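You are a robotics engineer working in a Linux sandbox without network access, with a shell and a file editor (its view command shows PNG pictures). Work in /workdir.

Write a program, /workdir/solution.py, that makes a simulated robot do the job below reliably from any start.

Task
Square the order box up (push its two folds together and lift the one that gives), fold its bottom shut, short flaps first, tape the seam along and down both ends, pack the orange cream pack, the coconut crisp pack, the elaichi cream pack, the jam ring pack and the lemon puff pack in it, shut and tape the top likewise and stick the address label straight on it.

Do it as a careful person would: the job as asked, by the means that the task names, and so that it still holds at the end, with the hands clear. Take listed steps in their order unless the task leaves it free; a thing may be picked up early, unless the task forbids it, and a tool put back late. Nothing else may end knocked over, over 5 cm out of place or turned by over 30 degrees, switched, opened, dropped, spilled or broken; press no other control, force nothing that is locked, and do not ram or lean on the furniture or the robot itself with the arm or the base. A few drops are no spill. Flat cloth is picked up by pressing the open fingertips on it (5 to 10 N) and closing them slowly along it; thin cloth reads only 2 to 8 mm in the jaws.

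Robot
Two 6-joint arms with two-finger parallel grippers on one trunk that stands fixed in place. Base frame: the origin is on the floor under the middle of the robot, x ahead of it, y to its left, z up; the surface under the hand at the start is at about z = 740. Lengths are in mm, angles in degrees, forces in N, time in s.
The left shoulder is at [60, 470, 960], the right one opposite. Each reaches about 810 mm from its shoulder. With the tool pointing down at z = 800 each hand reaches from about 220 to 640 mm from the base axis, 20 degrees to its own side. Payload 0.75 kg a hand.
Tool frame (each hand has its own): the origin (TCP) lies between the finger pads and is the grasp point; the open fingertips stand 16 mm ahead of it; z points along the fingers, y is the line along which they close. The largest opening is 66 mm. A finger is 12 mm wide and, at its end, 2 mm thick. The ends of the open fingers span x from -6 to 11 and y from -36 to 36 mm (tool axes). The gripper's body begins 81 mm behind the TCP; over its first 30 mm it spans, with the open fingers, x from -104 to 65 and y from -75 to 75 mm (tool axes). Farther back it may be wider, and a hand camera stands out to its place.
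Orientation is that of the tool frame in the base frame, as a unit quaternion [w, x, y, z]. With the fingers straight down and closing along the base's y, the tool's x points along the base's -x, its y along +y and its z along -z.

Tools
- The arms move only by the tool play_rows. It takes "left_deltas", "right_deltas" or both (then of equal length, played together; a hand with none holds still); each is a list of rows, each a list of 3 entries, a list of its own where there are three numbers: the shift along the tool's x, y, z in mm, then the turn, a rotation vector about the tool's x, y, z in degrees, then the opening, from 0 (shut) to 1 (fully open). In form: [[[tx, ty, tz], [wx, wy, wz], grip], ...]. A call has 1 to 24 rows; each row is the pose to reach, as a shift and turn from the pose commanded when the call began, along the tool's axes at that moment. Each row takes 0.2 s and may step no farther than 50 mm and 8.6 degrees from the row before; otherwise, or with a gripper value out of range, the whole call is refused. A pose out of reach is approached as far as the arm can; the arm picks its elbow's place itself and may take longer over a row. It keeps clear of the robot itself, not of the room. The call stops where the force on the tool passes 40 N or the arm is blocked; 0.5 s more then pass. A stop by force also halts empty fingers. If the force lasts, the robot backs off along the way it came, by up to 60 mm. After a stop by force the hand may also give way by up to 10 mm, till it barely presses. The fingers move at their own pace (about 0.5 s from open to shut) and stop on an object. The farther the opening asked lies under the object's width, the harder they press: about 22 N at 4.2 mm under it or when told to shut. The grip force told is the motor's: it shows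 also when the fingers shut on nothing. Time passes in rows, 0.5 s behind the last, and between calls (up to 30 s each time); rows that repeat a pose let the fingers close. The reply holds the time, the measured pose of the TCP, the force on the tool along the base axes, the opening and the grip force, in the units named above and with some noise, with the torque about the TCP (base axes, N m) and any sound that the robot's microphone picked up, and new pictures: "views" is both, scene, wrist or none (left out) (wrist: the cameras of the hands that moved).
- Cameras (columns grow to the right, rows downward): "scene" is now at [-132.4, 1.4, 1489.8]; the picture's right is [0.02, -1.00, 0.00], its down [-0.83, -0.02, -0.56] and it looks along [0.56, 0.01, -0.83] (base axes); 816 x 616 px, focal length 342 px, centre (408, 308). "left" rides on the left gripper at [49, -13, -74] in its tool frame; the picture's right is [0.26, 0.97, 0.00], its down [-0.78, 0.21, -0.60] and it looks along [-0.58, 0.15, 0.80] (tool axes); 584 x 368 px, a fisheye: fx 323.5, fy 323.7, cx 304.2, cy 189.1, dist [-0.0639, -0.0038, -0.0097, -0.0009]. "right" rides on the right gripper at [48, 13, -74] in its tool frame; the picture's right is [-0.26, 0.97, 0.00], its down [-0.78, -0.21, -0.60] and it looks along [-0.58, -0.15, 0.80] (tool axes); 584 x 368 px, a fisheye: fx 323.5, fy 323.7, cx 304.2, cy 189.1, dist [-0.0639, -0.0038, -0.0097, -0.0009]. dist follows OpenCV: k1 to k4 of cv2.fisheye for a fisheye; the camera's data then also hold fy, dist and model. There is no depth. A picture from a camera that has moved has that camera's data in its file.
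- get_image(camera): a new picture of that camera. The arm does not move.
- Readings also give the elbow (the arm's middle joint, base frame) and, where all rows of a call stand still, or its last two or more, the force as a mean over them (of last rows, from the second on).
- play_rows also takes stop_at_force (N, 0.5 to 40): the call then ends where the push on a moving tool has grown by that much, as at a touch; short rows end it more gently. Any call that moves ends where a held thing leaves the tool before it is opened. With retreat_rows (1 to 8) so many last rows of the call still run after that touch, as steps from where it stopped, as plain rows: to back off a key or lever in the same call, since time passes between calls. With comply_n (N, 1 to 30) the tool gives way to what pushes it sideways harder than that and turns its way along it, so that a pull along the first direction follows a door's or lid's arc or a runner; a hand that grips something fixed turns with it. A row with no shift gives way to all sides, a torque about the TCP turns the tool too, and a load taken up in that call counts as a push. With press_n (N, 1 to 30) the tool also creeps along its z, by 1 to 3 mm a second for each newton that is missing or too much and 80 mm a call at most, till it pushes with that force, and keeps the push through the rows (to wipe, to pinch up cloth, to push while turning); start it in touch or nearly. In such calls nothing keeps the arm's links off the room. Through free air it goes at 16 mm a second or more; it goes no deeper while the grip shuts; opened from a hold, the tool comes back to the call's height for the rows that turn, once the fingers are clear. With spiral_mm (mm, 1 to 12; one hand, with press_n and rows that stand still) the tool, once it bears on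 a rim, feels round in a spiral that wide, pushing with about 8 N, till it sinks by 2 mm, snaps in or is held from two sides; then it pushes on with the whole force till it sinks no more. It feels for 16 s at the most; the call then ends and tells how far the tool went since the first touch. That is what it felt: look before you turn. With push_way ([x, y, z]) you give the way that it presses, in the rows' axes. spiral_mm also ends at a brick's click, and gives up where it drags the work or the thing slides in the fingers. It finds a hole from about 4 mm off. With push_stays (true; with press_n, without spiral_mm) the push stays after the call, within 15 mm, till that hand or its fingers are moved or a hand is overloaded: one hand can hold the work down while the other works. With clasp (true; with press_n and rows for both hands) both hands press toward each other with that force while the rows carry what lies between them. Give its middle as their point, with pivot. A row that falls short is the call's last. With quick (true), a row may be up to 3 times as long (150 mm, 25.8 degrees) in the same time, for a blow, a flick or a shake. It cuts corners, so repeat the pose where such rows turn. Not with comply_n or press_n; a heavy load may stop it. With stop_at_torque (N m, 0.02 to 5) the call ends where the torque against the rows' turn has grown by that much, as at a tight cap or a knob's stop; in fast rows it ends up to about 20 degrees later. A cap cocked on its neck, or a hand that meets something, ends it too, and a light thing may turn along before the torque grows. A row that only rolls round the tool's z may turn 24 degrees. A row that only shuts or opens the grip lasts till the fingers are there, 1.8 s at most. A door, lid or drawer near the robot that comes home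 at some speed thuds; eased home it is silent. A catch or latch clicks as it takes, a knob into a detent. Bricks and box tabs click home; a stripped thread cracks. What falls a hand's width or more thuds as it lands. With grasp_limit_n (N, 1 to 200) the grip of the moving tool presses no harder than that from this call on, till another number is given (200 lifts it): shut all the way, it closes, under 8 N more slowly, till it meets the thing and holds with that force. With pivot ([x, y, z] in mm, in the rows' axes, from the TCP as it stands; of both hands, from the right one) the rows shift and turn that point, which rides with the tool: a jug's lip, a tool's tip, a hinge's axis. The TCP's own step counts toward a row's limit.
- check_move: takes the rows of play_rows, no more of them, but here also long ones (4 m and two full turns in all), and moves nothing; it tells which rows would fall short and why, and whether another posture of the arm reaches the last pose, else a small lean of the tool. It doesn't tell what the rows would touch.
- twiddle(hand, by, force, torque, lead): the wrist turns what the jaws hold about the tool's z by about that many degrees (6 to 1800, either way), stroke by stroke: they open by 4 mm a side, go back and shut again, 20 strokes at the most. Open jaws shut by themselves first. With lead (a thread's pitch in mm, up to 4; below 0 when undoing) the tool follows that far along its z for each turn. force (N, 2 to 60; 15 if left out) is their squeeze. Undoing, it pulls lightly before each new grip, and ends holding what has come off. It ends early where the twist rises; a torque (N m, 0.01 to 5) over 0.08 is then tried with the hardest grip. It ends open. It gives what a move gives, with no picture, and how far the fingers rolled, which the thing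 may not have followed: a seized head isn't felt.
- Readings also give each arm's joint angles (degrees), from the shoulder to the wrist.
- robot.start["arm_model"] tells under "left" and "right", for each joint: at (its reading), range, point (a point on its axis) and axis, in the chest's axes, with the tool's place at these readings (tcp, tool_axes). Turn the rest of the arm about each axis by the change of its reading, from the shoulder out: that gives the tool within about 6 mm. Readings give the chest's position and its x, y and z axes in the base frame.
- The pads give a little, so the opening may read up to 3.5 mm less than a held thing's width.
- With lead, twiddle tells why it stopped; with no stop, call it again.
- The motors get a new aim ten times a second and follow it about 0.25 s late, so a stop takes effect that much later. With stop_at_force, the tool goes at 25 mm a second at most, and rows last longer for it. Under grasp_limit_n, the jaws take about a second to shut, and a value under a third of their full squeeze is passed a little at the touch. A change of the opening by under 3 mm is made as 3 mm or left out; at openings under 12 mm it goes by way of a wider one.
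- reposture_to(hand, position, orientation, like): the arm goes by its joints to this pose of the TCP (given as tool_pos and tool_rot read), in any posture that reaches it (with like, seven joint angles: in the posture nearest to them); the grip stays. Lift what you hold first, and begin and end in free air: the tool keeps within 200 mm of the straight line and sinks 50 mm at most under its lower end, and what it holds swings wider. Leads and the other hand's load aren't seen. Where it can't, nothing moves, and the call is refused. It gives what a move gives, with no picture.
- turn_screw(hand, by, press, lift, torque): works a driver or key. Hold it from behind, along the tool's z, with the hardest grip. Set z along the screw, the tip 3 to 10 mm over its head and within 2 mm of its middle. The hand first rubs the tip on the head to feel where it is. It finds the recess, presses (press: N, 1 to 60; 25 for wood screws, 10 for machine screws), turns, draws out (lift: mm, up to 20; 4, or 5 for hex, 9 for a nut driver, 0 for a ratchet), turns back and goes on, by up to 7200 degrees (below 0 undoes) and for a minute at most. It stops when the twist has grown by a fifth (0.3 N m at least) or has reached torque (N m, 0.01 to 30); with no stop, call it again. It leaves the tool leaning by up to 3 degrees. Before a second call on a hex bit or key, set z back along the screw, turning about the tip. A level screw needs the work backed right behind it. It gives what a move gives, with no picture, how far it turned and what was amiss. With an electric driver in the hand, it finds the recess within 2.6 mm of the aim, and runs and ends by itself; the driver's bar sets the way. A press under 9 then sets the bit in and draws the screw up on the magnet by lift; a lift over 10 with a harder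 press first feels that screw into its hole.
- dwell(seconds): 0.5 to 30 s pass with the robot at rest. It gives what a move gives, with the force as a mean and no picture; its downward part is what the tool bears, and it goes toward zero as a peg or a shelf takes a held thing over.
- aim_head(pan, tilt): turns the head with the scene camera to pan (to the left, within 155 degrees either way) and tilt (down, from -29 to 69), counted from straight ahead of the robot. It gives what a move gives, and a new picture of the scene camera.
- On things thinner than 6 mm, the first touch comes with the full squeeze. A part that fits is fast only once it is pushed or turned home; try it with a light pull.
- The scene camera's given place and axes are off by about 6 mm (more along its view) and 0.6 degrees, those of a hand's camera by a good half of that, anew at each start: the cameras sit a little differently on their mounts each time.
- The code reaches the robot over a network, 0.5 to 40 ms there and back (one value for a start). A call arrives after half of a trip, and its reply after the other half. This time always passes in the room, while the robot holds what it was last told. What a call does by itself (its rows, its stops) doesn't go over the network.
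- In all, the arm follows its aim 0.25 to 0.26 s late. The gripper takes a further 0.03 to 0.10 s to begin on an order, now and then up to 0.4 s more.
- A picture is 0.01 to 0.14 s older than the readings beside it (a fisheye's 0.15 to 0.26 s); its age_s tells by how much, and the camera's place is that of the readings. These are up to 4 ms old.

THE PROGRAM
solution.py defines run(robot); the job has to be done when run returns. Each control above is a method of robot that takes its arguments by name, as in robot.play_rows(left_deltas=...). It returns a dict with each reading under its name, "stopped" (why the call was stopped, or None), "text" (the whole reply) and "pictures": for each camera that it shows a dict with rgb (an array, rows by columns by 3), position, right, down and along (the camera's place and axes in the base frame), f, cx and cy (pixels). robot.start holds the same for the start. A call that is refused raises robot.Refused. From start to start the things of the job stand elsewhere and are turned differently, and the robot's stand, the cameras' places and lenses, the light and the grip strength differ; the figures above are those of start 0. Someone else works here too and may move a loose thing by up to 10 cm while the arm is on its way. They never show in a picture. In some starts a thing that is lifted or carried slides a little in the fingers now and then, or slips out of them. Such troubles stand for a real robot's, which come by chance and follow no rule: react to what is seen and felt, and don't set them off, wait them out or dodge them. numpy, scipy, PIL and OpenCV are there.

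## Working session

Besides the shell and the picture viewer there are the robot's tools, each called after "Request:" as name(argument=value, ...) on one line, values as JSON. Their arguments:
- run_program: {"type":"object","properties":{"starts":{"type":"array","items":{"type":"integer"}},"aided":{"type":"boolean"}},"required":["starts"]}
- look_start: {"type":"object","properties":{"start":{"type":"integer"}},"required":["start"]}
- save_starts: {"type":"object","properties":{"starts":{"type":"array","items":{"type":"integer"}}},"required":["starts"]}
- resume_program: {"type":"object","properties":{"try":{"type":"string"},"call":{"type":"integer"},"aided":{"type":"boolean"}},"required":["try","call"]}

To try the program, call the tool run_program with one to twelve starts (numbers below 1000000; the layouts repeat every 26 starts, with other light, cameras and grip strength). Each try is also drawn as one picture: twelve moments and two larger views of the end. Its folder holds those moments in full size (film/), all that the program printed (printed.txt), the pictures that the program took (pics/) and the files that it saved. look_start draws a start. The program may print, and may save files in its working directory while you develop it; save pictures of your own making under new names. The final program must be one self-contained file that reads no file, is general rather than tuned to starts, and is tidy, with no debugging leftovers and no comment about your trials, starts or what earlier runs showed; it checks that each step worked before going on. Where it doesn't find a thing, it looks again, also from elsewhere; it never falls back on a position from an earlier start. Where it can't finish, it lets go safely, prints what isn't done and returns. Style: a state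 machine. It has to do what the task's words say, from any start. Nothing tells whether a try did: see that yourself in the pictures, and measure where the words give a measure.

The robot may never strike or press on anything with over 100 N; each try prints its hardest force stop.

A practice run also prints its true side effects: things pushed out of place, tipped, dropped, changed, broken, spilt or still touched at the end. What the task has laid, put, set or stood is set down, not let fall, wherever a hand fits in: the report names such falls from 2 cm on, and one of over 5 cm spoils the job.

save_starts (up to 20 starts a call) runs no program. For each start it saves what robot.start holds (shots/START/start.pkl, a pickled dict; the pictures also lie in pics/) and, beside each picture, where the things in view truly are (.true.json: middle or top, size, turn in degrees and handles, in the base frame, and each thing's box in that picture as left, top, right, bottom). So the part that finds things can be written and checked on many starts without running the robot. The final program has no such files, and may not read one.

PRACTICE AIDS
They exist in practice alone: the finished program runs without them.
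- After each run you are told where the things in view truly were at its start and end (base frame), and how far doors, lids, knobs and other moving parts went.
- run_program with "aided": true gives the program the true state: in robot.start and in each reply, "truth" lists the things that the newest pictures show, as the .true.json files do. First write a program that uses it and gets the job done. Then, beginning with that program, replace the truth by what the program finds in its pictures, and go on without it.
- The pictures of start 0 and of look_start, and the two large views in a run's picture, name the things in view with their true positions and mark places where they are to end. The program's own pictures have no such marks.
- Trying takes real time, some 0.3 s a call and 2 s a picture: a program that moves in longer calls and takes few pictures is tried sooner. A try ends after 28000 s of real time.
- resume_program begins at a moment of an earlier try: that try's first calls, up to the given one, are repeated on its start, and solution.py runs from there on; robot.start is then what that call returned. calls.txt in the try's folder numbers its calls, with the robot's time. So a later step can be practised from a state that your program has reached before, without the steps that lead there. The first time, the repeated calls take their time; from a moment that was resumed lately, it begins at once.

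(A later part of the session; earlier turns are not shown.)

```bash
cd /workdir && cat src/a_geom.py src/b_arms.py
```

```text
from collections import Counter
from contextlib import suppress
from copy import copy
from dataclasses import dataclass, replace
from functools import cached_property, partial

import cv2
import numpy as np
from scipy.ndimage import map_coordinates
from scipy.spatial.distance import cdist
from scipy.spatial.transform import Rotation

X, Y, Z = np.eye(3)
TABLE = 740.0


class Trouble(Exception):
    """A step did not give the result that it should have."""


# ---------------------------------------------------------------- geometry

def vec(*values):
    return np.array(values, float)


def unit(v):
    return np.asarray(v, float) / np.linalg.norm(v)


def sind(a):
    return np.sin(np.radians(a))


def cosd(a):
    return np.cos(np.radians(a))


def wrap(a, period=360.0):
    return (a + period / 2) % period - period / 2


def heading(v):
    return np.degrees(np.arctan2(v[1], v[0]))


def turn(v):
    """Rotation matrix of a rotation vector in degrees."""
    return cv2.Rodrigues(np.radians(np.asarray(v, float)))[0]


def turn_of(R):
    return np.degrees(Rotation.from_matrix(R).as_rotvec())


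def frame(z, y):
    """Tool axes from the way the fingers point and the line they close along."""
    z = unit(z)
    y = unit(y - z * (y @ z))
    return np.column_stack([np.cross(y, z), y, z])


def from_quat(q):
    return Rotation.from_quat([q[1], q[2], q[3], q[0]]).as_matrix()


def to_quat(R):
    x, y, z, w = Rotation.from_matrix(R).as_quat().tolist()
    return [w, x, y, z]


# -------------------------------------------------------------- kinematics
# Joints: waist, shoulder, elbow, forearm roll, wrist pitch, wrist roll.

UPPER_ARM, FOREARM, HAND, ELBOW_CRANK = 305.9, 300.0, 200.0, 11.25
JOINT_LOW = vec(-175, -104, 2, -175, -105, -175)
JOINT_HIGH = vec(175, 70, 178, 175, 126, 175)


def chain(shoulder, q):
    """Tool position and axes, and a point and the axis of each joint."""
    waist = turn(Z * q[0])
    elbow = shoulder + waist @ vec(sind(q[1] + ELBOW_CRANK), 0, cosd(q[1] + ELBOW_CRANK)) * UPPER_ARM
    fore = waist @ turn(Y * (q[1] + q[2] - 90))
    wrist = elbow + FOREARM * fore[:, 0]
    rolled = fore @ turn(X * q[3])
    hand = rolled @ turn(Y * q[4]) @ turn(X * q[5])
    R = np.column_stack([-hand[:, 2], hand[:, 1], hand[:, 0]])
    points = np.array([shoulder, shoulder, elbow, wrist, wrist, wrist])
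    axes = np.array([Z, waist[:, 1], waist[:, 1], fore[:, 0], rolled[:, 1], hand[:, 0]])
    return wrist + HAND * R[:, 2], R, points, axes


def jacobian(shoulder, q, at):
    """Shift of a point (mm) and turn (degrees) for a degree of each joint."""
    _, _, points, axes = chain(shoulder, q)
    return np.vstack([np.radians(np.cross(axes, at - points)).T, axes.T])


def postures(shoulder, p, R):
    """Both wrist postures that give a tool pose; none if it is out of reach."""
    w = p - HAND * R[:, 2] - shoulder
    d = np.linalg.norm(w)
    if not 60 < d < UPPER_ARM + FOREARM - 0.5:
        return []
    lift = np.degrees(np.arccos((UPPER_ARM ** 2 + d * d - FOREARM ** 2) / (2 * UPPER_ARM * d)))
    bend = np.degrees(np.arccos((d * d - UPPER_ARM ** 2 - FOREARM ** 2) / (2 * UPPER_ARM * FOREARM)))
    arm = [heading(w), np.degrees(np.arctan2(np.hypot(w[0], w[1]), w[2])) - lift - ELBOW_CRANK, bend + ELBOW_CRANK]
    fore = turn(Z * arm[0]) @ turn(Y * (arm[1] + arm[2] - 90))
    M = fore.T @ np.column_stack([R[:, 2], R[:, 1], -R[:, 0]])
    a, b, c = np.degrees([np.arctan2(M[1, 0], -M[2, 0]), np.arccos(np.clip(M[0, 0], -1, 1)),
                          np.arctan2(M[0, 1], M[0, 2])])
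    return [vec(*arm, a, b, c), vec(*arm, wrap(a + 180), -b, wrap(c + 180))]


def joint_room(q):
    """Degrees left to the nearest joint limit."""
    return min((q - JOINT_LOW).min(), (JOINT_HIGH - q).min())


# ----------------------------------------------------------------- cameras

class View:
    """A picture with the pose and the lens of the camera that took it."""

    def __init__(self, picture):
        self.rgb = picture['rgb']
        self.p = np.array(picture['position'], float)
        u, _, vt = np.linalg.svd(np.column_stack([picture['right'], picture['down'], picture['along']]))
        self.R = u @ vt
        self.focal = vec(picture['f'], picture.get('fy', picture['f']))
        self.centre = vec(picture['cx'], picture['cy'])
        self.dist = picture.get('dist')

    def _stretch(self, angle):
        a2, k = angle * angle, self.dist
        return 1 + a2 * (k[0] + a2 * (k[1] + a2 * (k[2] + a2 * k[3])))

    def pixel(self, points):
        q = (np.asarray(points, float) - self.p) @ self.R
        if self.dist is None:
            return q[..., :2] / np.maximum(q[..., 2:], 1.0) * self.focal + self.centre
        r = np.hypot(q[..., 0], q[..., 1]) + 1e-9
        angle = np.arctan2(r, q[..., 2])
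        scale = angle * self._stretch(np.minimum(angle, 1.15)) / r
        return q[..., :2] * scale[..., None] * self.focal + self.centre

    def ray(self, pixels):
        m = (np.asarray(pixels, float) - self.centre) / self.focal
        if self.dist is None:
            q = np.concatenate([m, np.ones_like(m[..., :1])], -1)
        else:
            r = np.linalg.norm(m, axis=-1, keepdims=True) + 1e-9
            angle = r
            for _ in range(10):
                angle = r / self._stretch(np.minimum(angle, 1.15))
            q = np.concatenate([m / r * np.sin(angle), np.cos(angle)], -1)
        q = q @ self.R.T
        return q / np.linalg.norm(q, axis=-1, keepdims=True)

    def on_level(self, pixels, z):
        d = self.ray(pixels)
        return self.p + d * (z - self.p[2]) / d[..., 2:]


# -------------------------------------------------------------------- arms

TIP = 16.0                                              # fingertips ahead of the TCP
SAG = vec(0, 0.15, -0.10, 0, 0, 0)                      # motors rest this far off their aim ...
SAG_PER_NM = vec(0, 0.145, 0.155, 0.45, 0.30, 0.5)      # ... and this much more under load
GIVE_PER_NM = vec(0.8, 0.21, 0.25, 0.9, 0.45, 4.5)       # what they give to a push on the tool
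DRAG = vec(0.08, 0.20, 0.14, 0.17, 0.25, 0.30)          # friction makes them trail by this ...
DRAG_PER_NM = vec(0, 0.085, 0.105, 0.40, 0.05, 0.3)     # ... and by this much more under load
MOST_TORQUE = 10.0                                      # the shoulder cannot bear much more (N m)


class Arm:
    """One arm. Poses are true ones: joint offsets, sag and friction are allowed for here."""

    def __init__(self, name, reading):
        self.name = name
        self.side = 1 if name == 'left' else -1
        self.signs = vec(-1, 1, 1, -1, 1, -1) if name == 'left' else np.ones(6)
        self.shoulder = np.array(reading['chest position']) + reading['arm_model'][name]['point'][1]
        self.offset = np.zeros(6)
        self.mount = (np.zeros(3), np.eye(3))
        self.way = np.zeros(6)
        self.push = np.zeros(3)
        self.hold(None)
        self.read(reading)
        self.grip = min(1.0, self.opening / 66)
        self.aim = (self.read_p, self.read_R)
        self.goal_q = self.q

    def hold(self, thing, weight=0.0, middle=TIP * Z, contact=TIP * Z, corners=(), underside=Z):
        """Notes what the hand holds, with its points and the side that is to stay down, in tool axes."""
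        self.holds, self.load, self.contact, self.underside = thing, (weight, middle), contact, underside
        self.carried = np.reshape(corners, (-1, 3))

    def read(self, reading):
        self.motors = np.array(reading[self.name + '_joint angles'])[[0, 1, 3, 4, 5, 6]] * self.signs
        self.read_p = np.array(reading[self.name + '_tool_pos'])
        self.read_R = from_quat(reading[self.name + '_tool_rot'])
        self.force = np.array(reading[self.name + '_wrist_force'])
        self.opening = reading[self.name + '_opening']

    @property
    def q(self):
        return self.motors + self.offset

    @property
    def pose(self):
        """Where the tool is."""
        p, R = chain(self.shoulder, self.q)[:2]
        p0, R0 = chain(self.shoulder, self.motors)[:2]
        return self.read_p + p - p0, R @ R0.T @ self.read_R

    @property
    def goal(self):
        """Where the tool was last sent."""
        return chain(self.shoulder, self.goal_q)[:2]

    @property
    def lag(self):
        """How far the point of contact is held off its goal."""
        (p, R), (goal_p, goal_R) = self.pose, self.goal
        return p - goal_p + (R - goal_R) @ self.contact

    def solve(self, p, R, near=None):
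        """The joint angles for a pose that lie nearest to the given ones."""
        near = self.goal_q if near is None else near
        found = postures(self.shoulder, p, R)
        if not found:
            raise Trouble(f'the {self.name} arm cannot reach {np.round(p)}')
        return min(found, key=lambda q: np.abs(q - near).sum())

    def torque(self, q):
        """What the weight of the arm and its load puts on each joint (N m)."""
        p, R, points, axes = chain(self.shoulder, q)
        shoulder, elbow, wrist = points[1:4]
        weights = [((shoulder + elbow) / 2, 7.8, 2), (elbow + 0.35 * (wrist - elbow), 3.1, 3),
                   (elbow + 0.8 * (wrist - elbow), 3.9, 4), (wrist + 40 * R[:, 2], 1.2, 5),
                   (wrist + 100 * R[:, 2] - 10 * R[:, 0], 6.4, 6), (p + R @ self.load[1], self.load[0], 6)]
        torque = np.zeros(6)
        for at, newtons, joints in weights:
            torque[:joints] += newtons / 1000 * (np.cross(at - points, -Z) * axes).sum(1)[:joints]
        return torque

    def give(self, q):
        """How the joints yield (degrees) to a newton along each axis at the point of contact."""
        p, R, points, axes = chain(self.shoulder, q)
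        return GIVE_PER_NM[:, None] * np.cross(axes, p + R @ self.contact - points) / 1000

    @property
    def felt(self):
        """The force with which the tool pushes, from how far the joints are held off their aim."""
        give, off = self.give(self.q), self.q - self.goal_q
        trust = 1 / vec(0.1, 0.2, 0.2, 0.3, 0.25, 0.5)
        return self.push - np.linalg.lstsq(give * trust[:, None], off * trust, rcond=None)[0]

    def command(self, q, way, push):
        """The pose to command so that the joints, moving this way, rest at q and push with this force."""
        torque = self.torque(q)
        lead = (DRAG + DRAG_PER_NM * np.abs(torque)) * way - SAG - SAG_PER_NM * torque + self.give(q) @ push
        return chain(self.shoulder, q - self.offset + lead)[:2]

    def plan(self, path):
        """Rows (joints, way, commanded pose, grip, push) along a path of (position, axes, grip, push)."""
        q, way, rows = self.goal_q, self.way, []
        for p, R, grip, push in path:
            new = self.solve(p, R, q)
            if joint_room(new - self.offset) < 1 or np.abs(new - q).max() > 22:
                raise Trouble(f'the {self.name} arm has no posture for {np.round(p)}')
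            q, way = new, np.clip(way + (new - q) / 0.15, -1, 1)
            rows.append((q, way, self.command(q, way, push), grip, push))
        return rows


class Body:
    """The robot: both arms and the cameras."""

    def __init__(self, robot):
        self.robot = robot
        self.left, self.right = self.arms = Arm('left', robot.start), Arm('right', robot.start)
        self.head_shift, self.head_turn = np.zeros(3), np.eye(3)
        self.gains = {}
        self.blocks = {}
        self.heard = ''

    def call(self, name, **arguments):
        try:
            reply = getattr(self.robot, name)(**arguments)
        except self.robot.Refused as refusal:
            raise Trouble(f'{name} was refused: {refusal}') from None
        if 'left_tool_pos' in reply:
            for arm in self.arms:
                arm.read(reply)
        self.heard += str(reply.get('heard', ''))
        return reply

    def look(self, arm=None):
        """A picture from an arm's camera or, with none, from the head's."""
        name = arm.name if arm else 'scene'
        self.call('dwell', seconds=0.5)
        view = View(self.call('get_image', camera=name)['pictures'][name])
        view.arm, view.gains = arm, self.gains.get(name)
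        if arm is None:
            view.p, view.R = view.p + self.head_shift, self.head_turn @ view.R
        else:
            p, view.tool = arm.pose
            to_true = view.tool @ arm.read_R.T
            view.p = p + to_true @ (view.p - arm.read_p) + view.tool @ arm.mount[0]
            view.R = view.tool @ arm.mount[1] @ arm.read_R.T @ view.R
            view.q = arm.q
        return view

    def swing(self, arm, q, splits=3):
        """Takes an arm through free air to these joint angles, in halves if the whole way is refused."""
        way = np.clip(arm.way + (q - arm.q) / 0.15, -1, 1)
        p, R = arm.command(q, way, np.zeros(3))
        like = np.insert((q - arm.offset) * arm.signs, 2, 0.0)
        try:
            reply = self.call('reposture_to', hand=arm.name, position=p.tolist(), orientation=to_quat(R),
                              like=like.tolist())
        except Trouble:
            if not splits:
                raise
            self.swing(arm, (arm.goal_q + q) / 2, splits - 1)
            return self.swing(arm, q, splits - 1)
        arm.goal_q, arm.way, arm.aim, arm.push = q, way, (p, R), np.zeros(3)
        if reply['stopped']:
            arm.goal_q, arm.aim = arm.q, (arm.read_p, arm.read_R)
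            raise Trouble(f'the {arm.name} arm was stopped on its way')

    def glide(self, arm, q, legs):
        """Takes the point of contact along a straight line by the joints, which also gets past a straight wrist."""
        start = arm.goal_q
        ends = [p + R @ arm.contact for p, R, *_ in (chain(arm.shoulder, start), chain(arm.shoulder, q))]
        for k in np.linspace(0, 1, legs + 1)[1:]:
            now = start + (q - start) * k
            for _ in range(10):
                p, R = chain(arm.shoulder, now)[:2]
                at = p + R @ arm.contact
                now[:3] += np.linalg.solve(jacobian(arm.shoulder, now, at)[:3, :3], ends[0] + (ends[1] - ends[0]) * k - at)
            self.swing(arm, now)

    def move(self, routes, step=24.0, spin=6.0, wait=0):
        """Moves arms in step along their lists of (position, axes, grip, push); None keeps a value."""
        paths = {arm: [(*arm.goal, arm.grip, arm.push)] for arm in routes}
        for i in range(max(map(len, routes.values()))):
            legs, count = {}, 1
            for arm, route in routes.items():
                old = paths[arm][-1]
                new = tuple(route[min(i, len(route) - 1)]) + (None,) * 3
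                p, R, grip, push = (was if now is None else now for was, now in zip(old, new))
                shift, twist, more = p - old[0], turn_of(old[1].T @ R), push - old[3]
                legs[arm] = (old, shift, twist, grip, more)
                count = max(count, np.linalg.norm(shift) / step + np.linalg.norm(more) / 3,
                            np.linalg.norm(twist) / spin + np.linalg.norm(more) / 10)
            count = int(np.ceil(count - 1e-6))
            for arm, (old, shift, twist, grip, more) in legs.items():
                paths[arm] += [(old[0] + shift * k / count, old[1] @ turn(twist * k / count), grip,
                                old[3] + more * k / count) for k in range(1, count + 1)]
        plans = {arm: arm.plan(path[1:] + path[-1:] * wait) for arm, path in paths.items()}
        for first in range(0, len(next(iter(plans.values()))), 24):
            self._play({arm: rows[first:first + 24] for arm, rows in plans.items()})

    def _play(self, plans):
        deltas = {arm.name + '_deltas': [[(arm.aim[1].T @ (p - arm.aim[0])).tolist(),
                                          turn_of(arm.aim[1].T @ R).tolist(), float(grip)]
                                         for _, _, (p, R), grip, _ in rows] for arm, rows in plans.items()}
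        reply = self.call('play_rows', **deltas)
        if reply['stopped'] or any('out of reach' in key for key in reply):
            reached = min(np.abs([row[0] for row in rows] - arm.q).sum(1).argmin() for arm, rows in plans.items())
            for arm, rows in plans.items():
                _, arm.way, _, arm.grip, _ = rows[reached]
                arm.goal_q, arm.aim, arm.push = arm.q, (arm.read_p, arm.read_R), np.zeros(3)
            for arm in plans:
                with suppress(Trouble):
                    self.swing(arm, arm.q, splits=0)
            if 'left the tool' in str(reply['stopped']) and all(arm.holds is None and arm.grip > 0.5 for arm in plans):
                return self._play({arm: rows[reached:] for arm, rows in plans.items()})
            raise Trouble(reply['stopped'] or 'a hand fell short of its path')
        for arm, rows in plans.items():
            arm.goal_q, arm.way, arm.aim, arm.grip, arm.push = rows[-1]

    def go(self, arm, *route, **options):
        self.move({arm: route}, **options)

    def both(self, *pairs, **options):
        self.move(dict(zip(self.arms, zip(*pairs))), **options)

    def grip(self, arm, grip, wait=3):
        self.go(arm, (None, None, grip), wait=wait)

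    def lift_off(self, arm, *shifts):
        """Ends a push and takes the hand through these shifts from where it is."""
        p, R = arm.goal
        self.go(arm, (p, R, None, np.zeros(3)), *[(p + shift, R) for shift in shifts], step=15)
```

```bash
cd /workdir && cat src/d_paths.py src/g_poses.py
```

```text
# ------------------------------------------------------- ways through free air

class Block:
    """A box-shaped piece of the room that the arms keep out of."""

    def __init__(self, centre, size, axes=np.eye(3)):
        self.centre, self.half, self.axes = np.asarray(centre, float), np.asarray(size, float) / 2, axes

    def distance(self, points):
        over = np.abs((points - self.centre) @ self.axes) - self.half
        return np.linalg.norm(np.maximum(over, 0), axis=-1) + np.minimum(over.max(-1), 0)


FURNITURE = [Block((600, 0, TABLE - 200), (2000, 2000, 400)), Block((-330, 0, 433), (1000, 1400, 800)),
             Block((-170, 0, 1200), (200, 200, 800))]


def lattice(xs, ys, zs):
    return np.stack(np.meshgrid(xs, ys, zs), -1).reshape(-1, 3).astype(float)


PALM = np.vstack([lattice((-22, 22), np.linspace(-76, 76, 7), (-97, -71)), lattice((40, 62), (-24, 24), (-90, -70)),
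                  lattice((-42, 20), (-35, 0, 35), (-120, -150, -175, -200)),
                  *(lattice([x], (-23, 23), [z]) for x, z in ((-100, -92), (-117, -117), (-80, -135), (-70, -100)))])
FINGER = vec((-4, 1, 17), (8, 1, 17), (-11, 10, 0), (11, 10, 0), (-19, 20, -25), (16, 20, -25), (-27, 25, -48),
             (27, 25, -48), (-19, 5, -25), (16, 5, -25))


def outline(arm, q):
    """Balls (centres and radii) that cover an arm and what it carries."""
    p, R, joints, _ = chain(arm.shoulder, q)
    finger = FINGER + Y * arm.grip * 33
    hand = p + np.vstack([PALM, finger, finger * (1, -1, 1), arm.carried]) @ R.T
    links = np.vstack([np.linspace(joints[1], joints[2], 7), np.linspace(joints[2], joints[3], 9)])
    return np.vstack([hand, links]), np.repeat((0.0, 40.0), (len(hand), len(links)))


def clearance(body, arm, q):
    """How far an arm at these joint angles stays from the room and from the other arm."""
    points, radii = outline(arm, q)
    other = body.left if arm is body.right else body.right
    others, other_radii = outline(other, other.goal_q)
    room = min((block.distance(points) - radii).min() for block in FURNITURE + list(body.blocks.values()))
    return min(room, (cdist(points, others) - radii[:, None] - other_radii).min() - 10)


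def joint_gap(one, other):
    return np.abs((other - one) * (3, 3, 2, 1, 1, 0.6)).sum(-1)


def leg_is_free(body, arm, one, other):
    """Whether the straight way between two nodes (joint angles, margin) keeps its distance and spares what is carried."""
    count = int(joint_gap(one[0], other[0]) / 7) + 2
    strain = max(MOST_TORQUE, *(arm.torque(q)[1] + 0.1 for q, _ in (one, other)))
    for i in sorted(range(count), key=lambda i: -(i & -i)):
        q = one[0] + (other[0] - one[0]) * i / count
        margin = min(30, one[1] + 3 * i, other[1] + 3 * (count - i))
        if (clearance(body, arm, q) < margin or (chain(arm.shoulder, q)[1] @ arm.underside)[2] > 0.55
                or arm.torque(q)[1] > strain):
            return False
    return True


def find_way(body, arm, goal):
    """Joint angles to pass through on a free way to the goal: two trees of ways grow towards each other."""
    def node(q):
        return q, min(30, clearance(body, arm, q) - 3)

    def nearest(tree, q):
        return min(tree, key=lambda way: joint_gap(way[-1][0], q))

    def shortened(way):
        last = next(i for i in range(len(way) - 1, 0, -1) if i == 1 or leg_is_free(body, arm, way[0], way[i]))
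        return [way[last][0]] + (shortened(way[last:]) if last < len(way) - 1 else [])

    random, ends = np.random.default_rng(0), [node(arm.goal_q), node(goal)]
    if leg_is_free(body, arm, *ends):
        return [goal]
    trees = [[[end]] for end in ends]
    for attempt in range(3000):
        own, other = trees[attempt % 2], trees[1 - attempt % 2]
        q = goal + (arm.goal_q - goal) * random.uniform(0, 1, 2).repeat(3)
        q[:3] += (REST[arm.name][:3] - q[:3]) * random.uniform(0, 1)
        q = q + random.normal(0, 1, 6) * (15, 12, 12, 25, 25, 25) * min(2, attempt / 30)
        way = nearest(own, q)
        new = node(way[-1][0] + (q - way[-1][0]) * min(1, random.uniform(30, 200) / joint_gap(way[-1][0], q)))
        if joint_room(new[0]) < 8 or abs(new[0][4]) < 10 or new[1] < min(30, way[-1][1] + 5) or arm.torque(new[0])[1] > MOST_TORQUE:
            continue
        if leg_is_free(body, arm, way[-1], new):
            own.append(way + [new])
            rest = nearest(other, new[0])
            if leg_is_free(body, arm, new, rest[-1]):
                way = own[-1] + rest[::-1]
                return shortened(way[::-1] if attempt % 2 else way)
    raise Trouble(f'the {arm.name} arm finds no free way')


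def travel(body, arm, goal):
    """Takes an arm to these joint angles without touching anything."""
    for end in find_way(body, arm, goal):
        start = arm.goal_q
        count = int(np.abs((end - start) / (40, 30, 30, 50, 40, 70)).max()) + 1
        for q in np.linspace(start, end, count + 1)[1:]:
            body.swing(arm, q)


def posture_for(arm, route, margin=4):
    """Joint angles for the first pose of a route from which the arm can follow all of it with most room."""
    rated = []
    for first in postures(arm.shoulder, *route[0][:2]):
        q, room = first, joint_room(first)
        for (p0, R0, *_), (p1, R1, *_) in zip(route, route[1:]):
            twist = turn_of(R0.T @ R1)
            count = int(max(np.linalg.norm(p1 - p0) / 30, np.linalg.norm(twist) / 6)) + 1
            for k in np.linspace(0, 1, count + 1)[1:]:
                found = postures(arm.shoulder, p0 + (p1 - p0) * k, R0 @ turn(twist * k))
                new = min(found, key=lambda near: np.abs(near - q).sum(), default=q + 90)
                room = min(room, joint_room(new), abs(new[4]) - 4, 2 * (22 - np.abs(new - q).max()))
                q = new
        if room > margin:
            rated.append((min(room, 20) - np.abs(first - arm.goal_q).sum() / 100, first))
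    if not rated:
        raise Trouble(f'the {arm.name} arm has no posture for {np.round(route[0][0])}')
    return max(rated, key=lambda item: item[0])[1]


def reach(body, arm, route):
    """Takes an arm to the first pose of a route, in a posture that can follow the rest of it."""
    travel(body, arm, posture_for(arm, route))


def peek(body, arm, target, way, distance):
    """A picture of a place from this distance with a hand's camera, looking this way or, if that is too far, more outwards."""
    along, down = unit(vec(-0.58, 0.15 * arm.side, 0.8)), unit(vec(-0.78, 0.21 * arm.side, -0.6))
    outwards = unit((target - arm.shoulder) * (1, 1, 0))
    for sight in (unit(way + outwards * more) for more in (0, 0.3, 0.6, 1)):
        options = []
        for up in (Z, -Z, X, -X, Y, -Y):
            if abs(up @ sight) < 0.9:
                R = frame(sight, up) @ frame(along, down).T
                p = target - sight * distance - R @ vec(48.5, -13 * arm.side, -74)
                options += [q for q in postures(arm.shoulder, p, R) if joint_room(q) > 6 and clearance(body, arm, q) > 25]
        if options:
            travel(body, arm, min(options, key=lambda q: np.abs(q - arm.q).sum()))
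            return body.look(arm)
    raise Trouble(f'the {arm.name} arm cannot look at {np.round(target)}')


# ------------------------------------------------------------- hand poses
# A pose is (position, axes, grip, push). "Along" is the box's length, towards its left end.

FREE = np.zeros(3)
HEEL, TOE = vec(-4, 0, 17), vec(8, 0, 17)               # the two corners of the fingertips
PAD = vec(2, 0, 17)


def lean(side, angle):
    """The way of fingers that point down from a hand leaning over to one side."""
    return -Z * cosd(angle) - unit(side) * sind(angle)


def touch(point, R, contact, grip=None, push=FREE):
    """The pose that puts a point of the tool at a place."""
    return point - R @ contact, R, grip, push


def raised(pose, shift):
    return pose[0] + shift, pose[1], pose[2], FREE


def sweep(pose, keys, count=5):
    """Poses along straight stretches between lists of a pose function's arguments."""
    return [pose(*values) for one, other in zip(keys, keys[1:]) for values in np.linspace(one, other, count + 1)[1:]]


def on_folds(box, shear, force=0.0, gap=0.0):
    """The left fingertips standing on the table at one fold of the flat box, the right pushing and lifting the other."""
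    along, across = box.level_axes
    fold, tilt = vec(box.x, box.y, TABLE) + 130 * along, np.interp(shear, (50, 90), (12, 46))
    chord = -along * (260 + 180 * cosd(shear)) + Z * 176 * (sind(shear) - sind(2))
    out, rise = along * (4 * sind(shear) + gap), Z * np.interp(shear, (20, 70), (4, -5))
    return (touch(fold + out + along * 12 * cosd(tilt), frame(lean(along, tilt), across), HEEL, 0.8,
                  along * (unit(chord) @ along) * force - Z * min(force, 3)),
            touch(fold + chord - out - 8 * along + rise, frame(-Z, -across), TIP * Z, 0.8, -unit(chord) * force))


def on_ridge(box, shear, force=0.0, gap=0.0, lift=0.0):
    """The right hand astride the upper right edge of the lying box: one fingertip on top, the other against the wall."""
    along = box.level_axes[0]
    ridge = vec(box.x, box.y, TABLE + 8) - along * (134 + 180 * cosd(shear)) + Z * 180 * sind(shear)
    inset = 48 - 22 * np.tan(np.radians(max(shear, 58) - 90))
    return touch(ridge + along * (inset - gap) + Z * lift, frame(lean(-along, 25), along), PAD + 26.5 * Y, 0.8,
                 along * min(force, 2.5) * (shear < 105) - Z * force)


def on_flat(box, shear, force=0.0, lift=0.0):
    """Both hands pressing the lying box flat, to slide it."""
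    along, top = box.level_axes[0], vec(box.x, box.y, TABLE + 7 + 180 * sind(shear) + lift)
    return [touch(top + along * spot, turn(Z * (box.yaw + twist)) @ frame(lean(X, 10), Y), HEEL, 0.8, -Z * force)
            for twist, spot in ((-45, 70), (180, -50 - 180 * cosd(shear)))]


def on_corners(box, force=0.0, gap=0.0, lift=0.0):
    """Both hands astride opposite upright edges of the shut box, to slide it."""
    along, across = box.level_axes
    corner, out = along * 134 - across * 94, unit(along - across)
    return [touch(box.lid + side * (corner + out * gap) + Z * lift, frame(lean(side * Y - X / 2, 8), np.cross(side * out, Z)),
                  vec(13, 0, -8), 0.8, -side * out * force) for side in (1, -1)]


def on_flap_tops(box, grip, lift=0.0):
    """Both hands pinching the upright short flaps from above."""
    along, angles = box.level_axes[0], getattr(box, box.end)[1::2]
    return [(box.centre + side * along * (132 - 76 * sind(angle)) + Z * (49 + 76 * cosd(angle) + lift),
             frame(lean(side * Y - X, max(6, lift / 3)), along), grip, FREE) for side, angle in zip((1, -1), angles)]


def on_ends(middle, yaw, roll, dip, force=0.0, gap=0.0):
    """Both hands clasping the end walls: the left with shut fingers as a pivot, the right with open ones."""
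    along, across, _ = turn(Z * yaw).T
    return [touch(middle + side * along * (133 + gap),
                  turn(across * -side * dip) @ turn(along * roll) @ frame(-side * along, side * across), PAD,
                  float(side < 0), -side * along * force) for side in (1, -1)]


def on_short_flap(box, side, angle, force=0.0, radius=58.0, gap=0.0):
    """A hand folding the short flap at one end; it can bend the flap on into the box."""
    along, across = box.level_axes
    end = side * along
    normal = end * cosd(angle) + Z * sind(angle)
    early = np.clip(1 - angle / 60, 0, 1)
    way = lean(end, 15 + 15 * early) if side > 0 else lean(end * (1 - 0.7 * early) + across * early, 15 + 10 * early)
    point = box.centre + end * 130 + Z * 49 + radius * (Z * cosd(angle) - end * sind(angle)) + normal * (4 + gap)
    return touch(point, frame(way, side * across), TOE + (PAD - TOE) * np.clip((angle - 65) / 25, 0, 1), 0.5, -normal * force)


def pinning_short_flap(box, angle, force=0.0, radius=58.0, gap=0.0):
    """The right hand folding its short flap with shut fingers, which leave room for a long flap."""
    along, across = box.level_axes
    normal = -along * cosd(angle) + Z * sind(angle)
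    point = (box.centre - along * 130 + Z * 49 + radius * (Z * cosd(angle) + along * sind(angle)) + normal * (4 + gap)
             + across * np.interp(radius, (25, 58), (12, 0)))
    return touch(point, frame(lean(-along, 30 * (1 - angle / 90)), along), vec(2, 2, 17), 0, -normal * force)


def on_long_flap(box, side, angle, force=0.0, gap=0.0):
    """The left (side -1) or right (side 1) hand folding a long flap; the left ends astride the seam."""
    along, across = box.level_axes
    normal = side * across * cosd(angle) + Z * sind(angle)
    spot = 45 - side * np.interp(angle, (20, 45, 70, 85), (12, 20, 28, 30))
    if side < 0:
        tilt = np.interp(angle, (0, 20, 45, 70, 85, 90), (0, 5, 20, 20, 12, 0))
        R = turn(along * tilt) @ turn(Z * (min(box.yaw, 130) - 25)) @ frame(lean(X, 35 - angle / 4.5), Y)
        contact = TOE + (HEEL - TOE) * np.clip(angle / 60, 0, 1) - 24 * Y
    else:
        R = frame(lean(across - along * 0.6, 45), along)
        contact = min((HEEL, TOE), key=lambda corner: normal @ R @ corner)
    point = (box.centre + along * spot + side * across * 90 + Z * 53
             + 70 * (Z * cosd(angle) - side * across * sind(angle)) + normal * (4 + gap))
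    return touch(point, R, contact, 0.72 * (side < 0), -normal * force)


def on_long_flaps(box, *values):
    return [on_long_flap(box, side, *values) for side in (-1, 1)]


def beside_seam(box, force=0.0, gap=0.0):
    """The left hand holding the box by the far edge of its upper face."""
    along, across = box.level_axes
    R = frame(lean(along / 2 - across, 18), along + across / 2)
    return touch(box.lid + along * 75 - across * 80 + Z * (2 + gap), R, HEEL, 0.1, -Z * force)


def on_handle(gun):
    """The grasp of the gun's handle, aslant so that its end comes to rest against the hand."""
    ahead, aside, _ = gun.axes.T
    return gun.p - gun.axes @ GUN_GRASP - 3 * ahead, frame(lean(-ahead, GUN_SLANT), aside)


def gun_in_hand(slant, *shift):
    """The held gun's position and axes in the tool frame, from its seat: its slant and its shift along its own axes."""
    axes = turn(Y * (slant + 180))
    return axes @ (GUN_GRASP + shift), axes


@dataclass(frozen=True)
class Pinch:
    """A hold from above on a spot of the gun, which can swing in it. The tool's y is to the gun's left (side 1) or right."""
    spot: np.ndarray
    yaw: float
    side: int
    slant: float
    tilt: float

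    def at(self, point):
        ahead, left, _ = turn(Z * self.yaw).T
        return touch(point, turn(ahead * self.tilt) @ frame(lean(-ahead, self.slant), self.side * left), PINCH)[:2]

    def towards(self, other, part):
        return replace(self, **{name: getattr(self, name) * (1 - part) + getattr(other, name) * part for name in ('yaw', 'slant', 'tilt')})


def on_pack(point, way, grip=None, tilt=0.0):
    """The grasp of a pack whose length lies this way."""
    return touch(point, turn(way * tilt) @ frame(lean(way, 20), np.cross(way, Z)), PACK_GRASP, grip)


def in_box(box, spot, height, grip=None, twist=0.0):
    """The grasp of a pack that lies across the open box; the hand only just fits between the long walls."""
    along, across = box.level_axes
    return on_pack(vec(box.x, box.y, TABLE + height) + along * spot - across * 10, turn(Z * twist) @ across, grip)


def on_label(point, way, dip, grip=None):
    """The grasp of the label's edge, with one finger above it and one below."""
    return touch(point, frame(way * cosd(dip) - Z * sind(dip), Z), TIP * Z, grip)


GUN_GRASP, GUN_SLANT, GUN_SEAT = vec(54, 17.3, 10), 30.0, vec(33, 0, 0, 0)
PINCH_SPOTS = [vec(spot, *HANDLE[1:]) for spot in (-125, -100, -65)] + [vec(136, -43, 4)]
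PINCH, PACK_GRASP = vec(2, 0, 9), vec(2, 0, 13)
```

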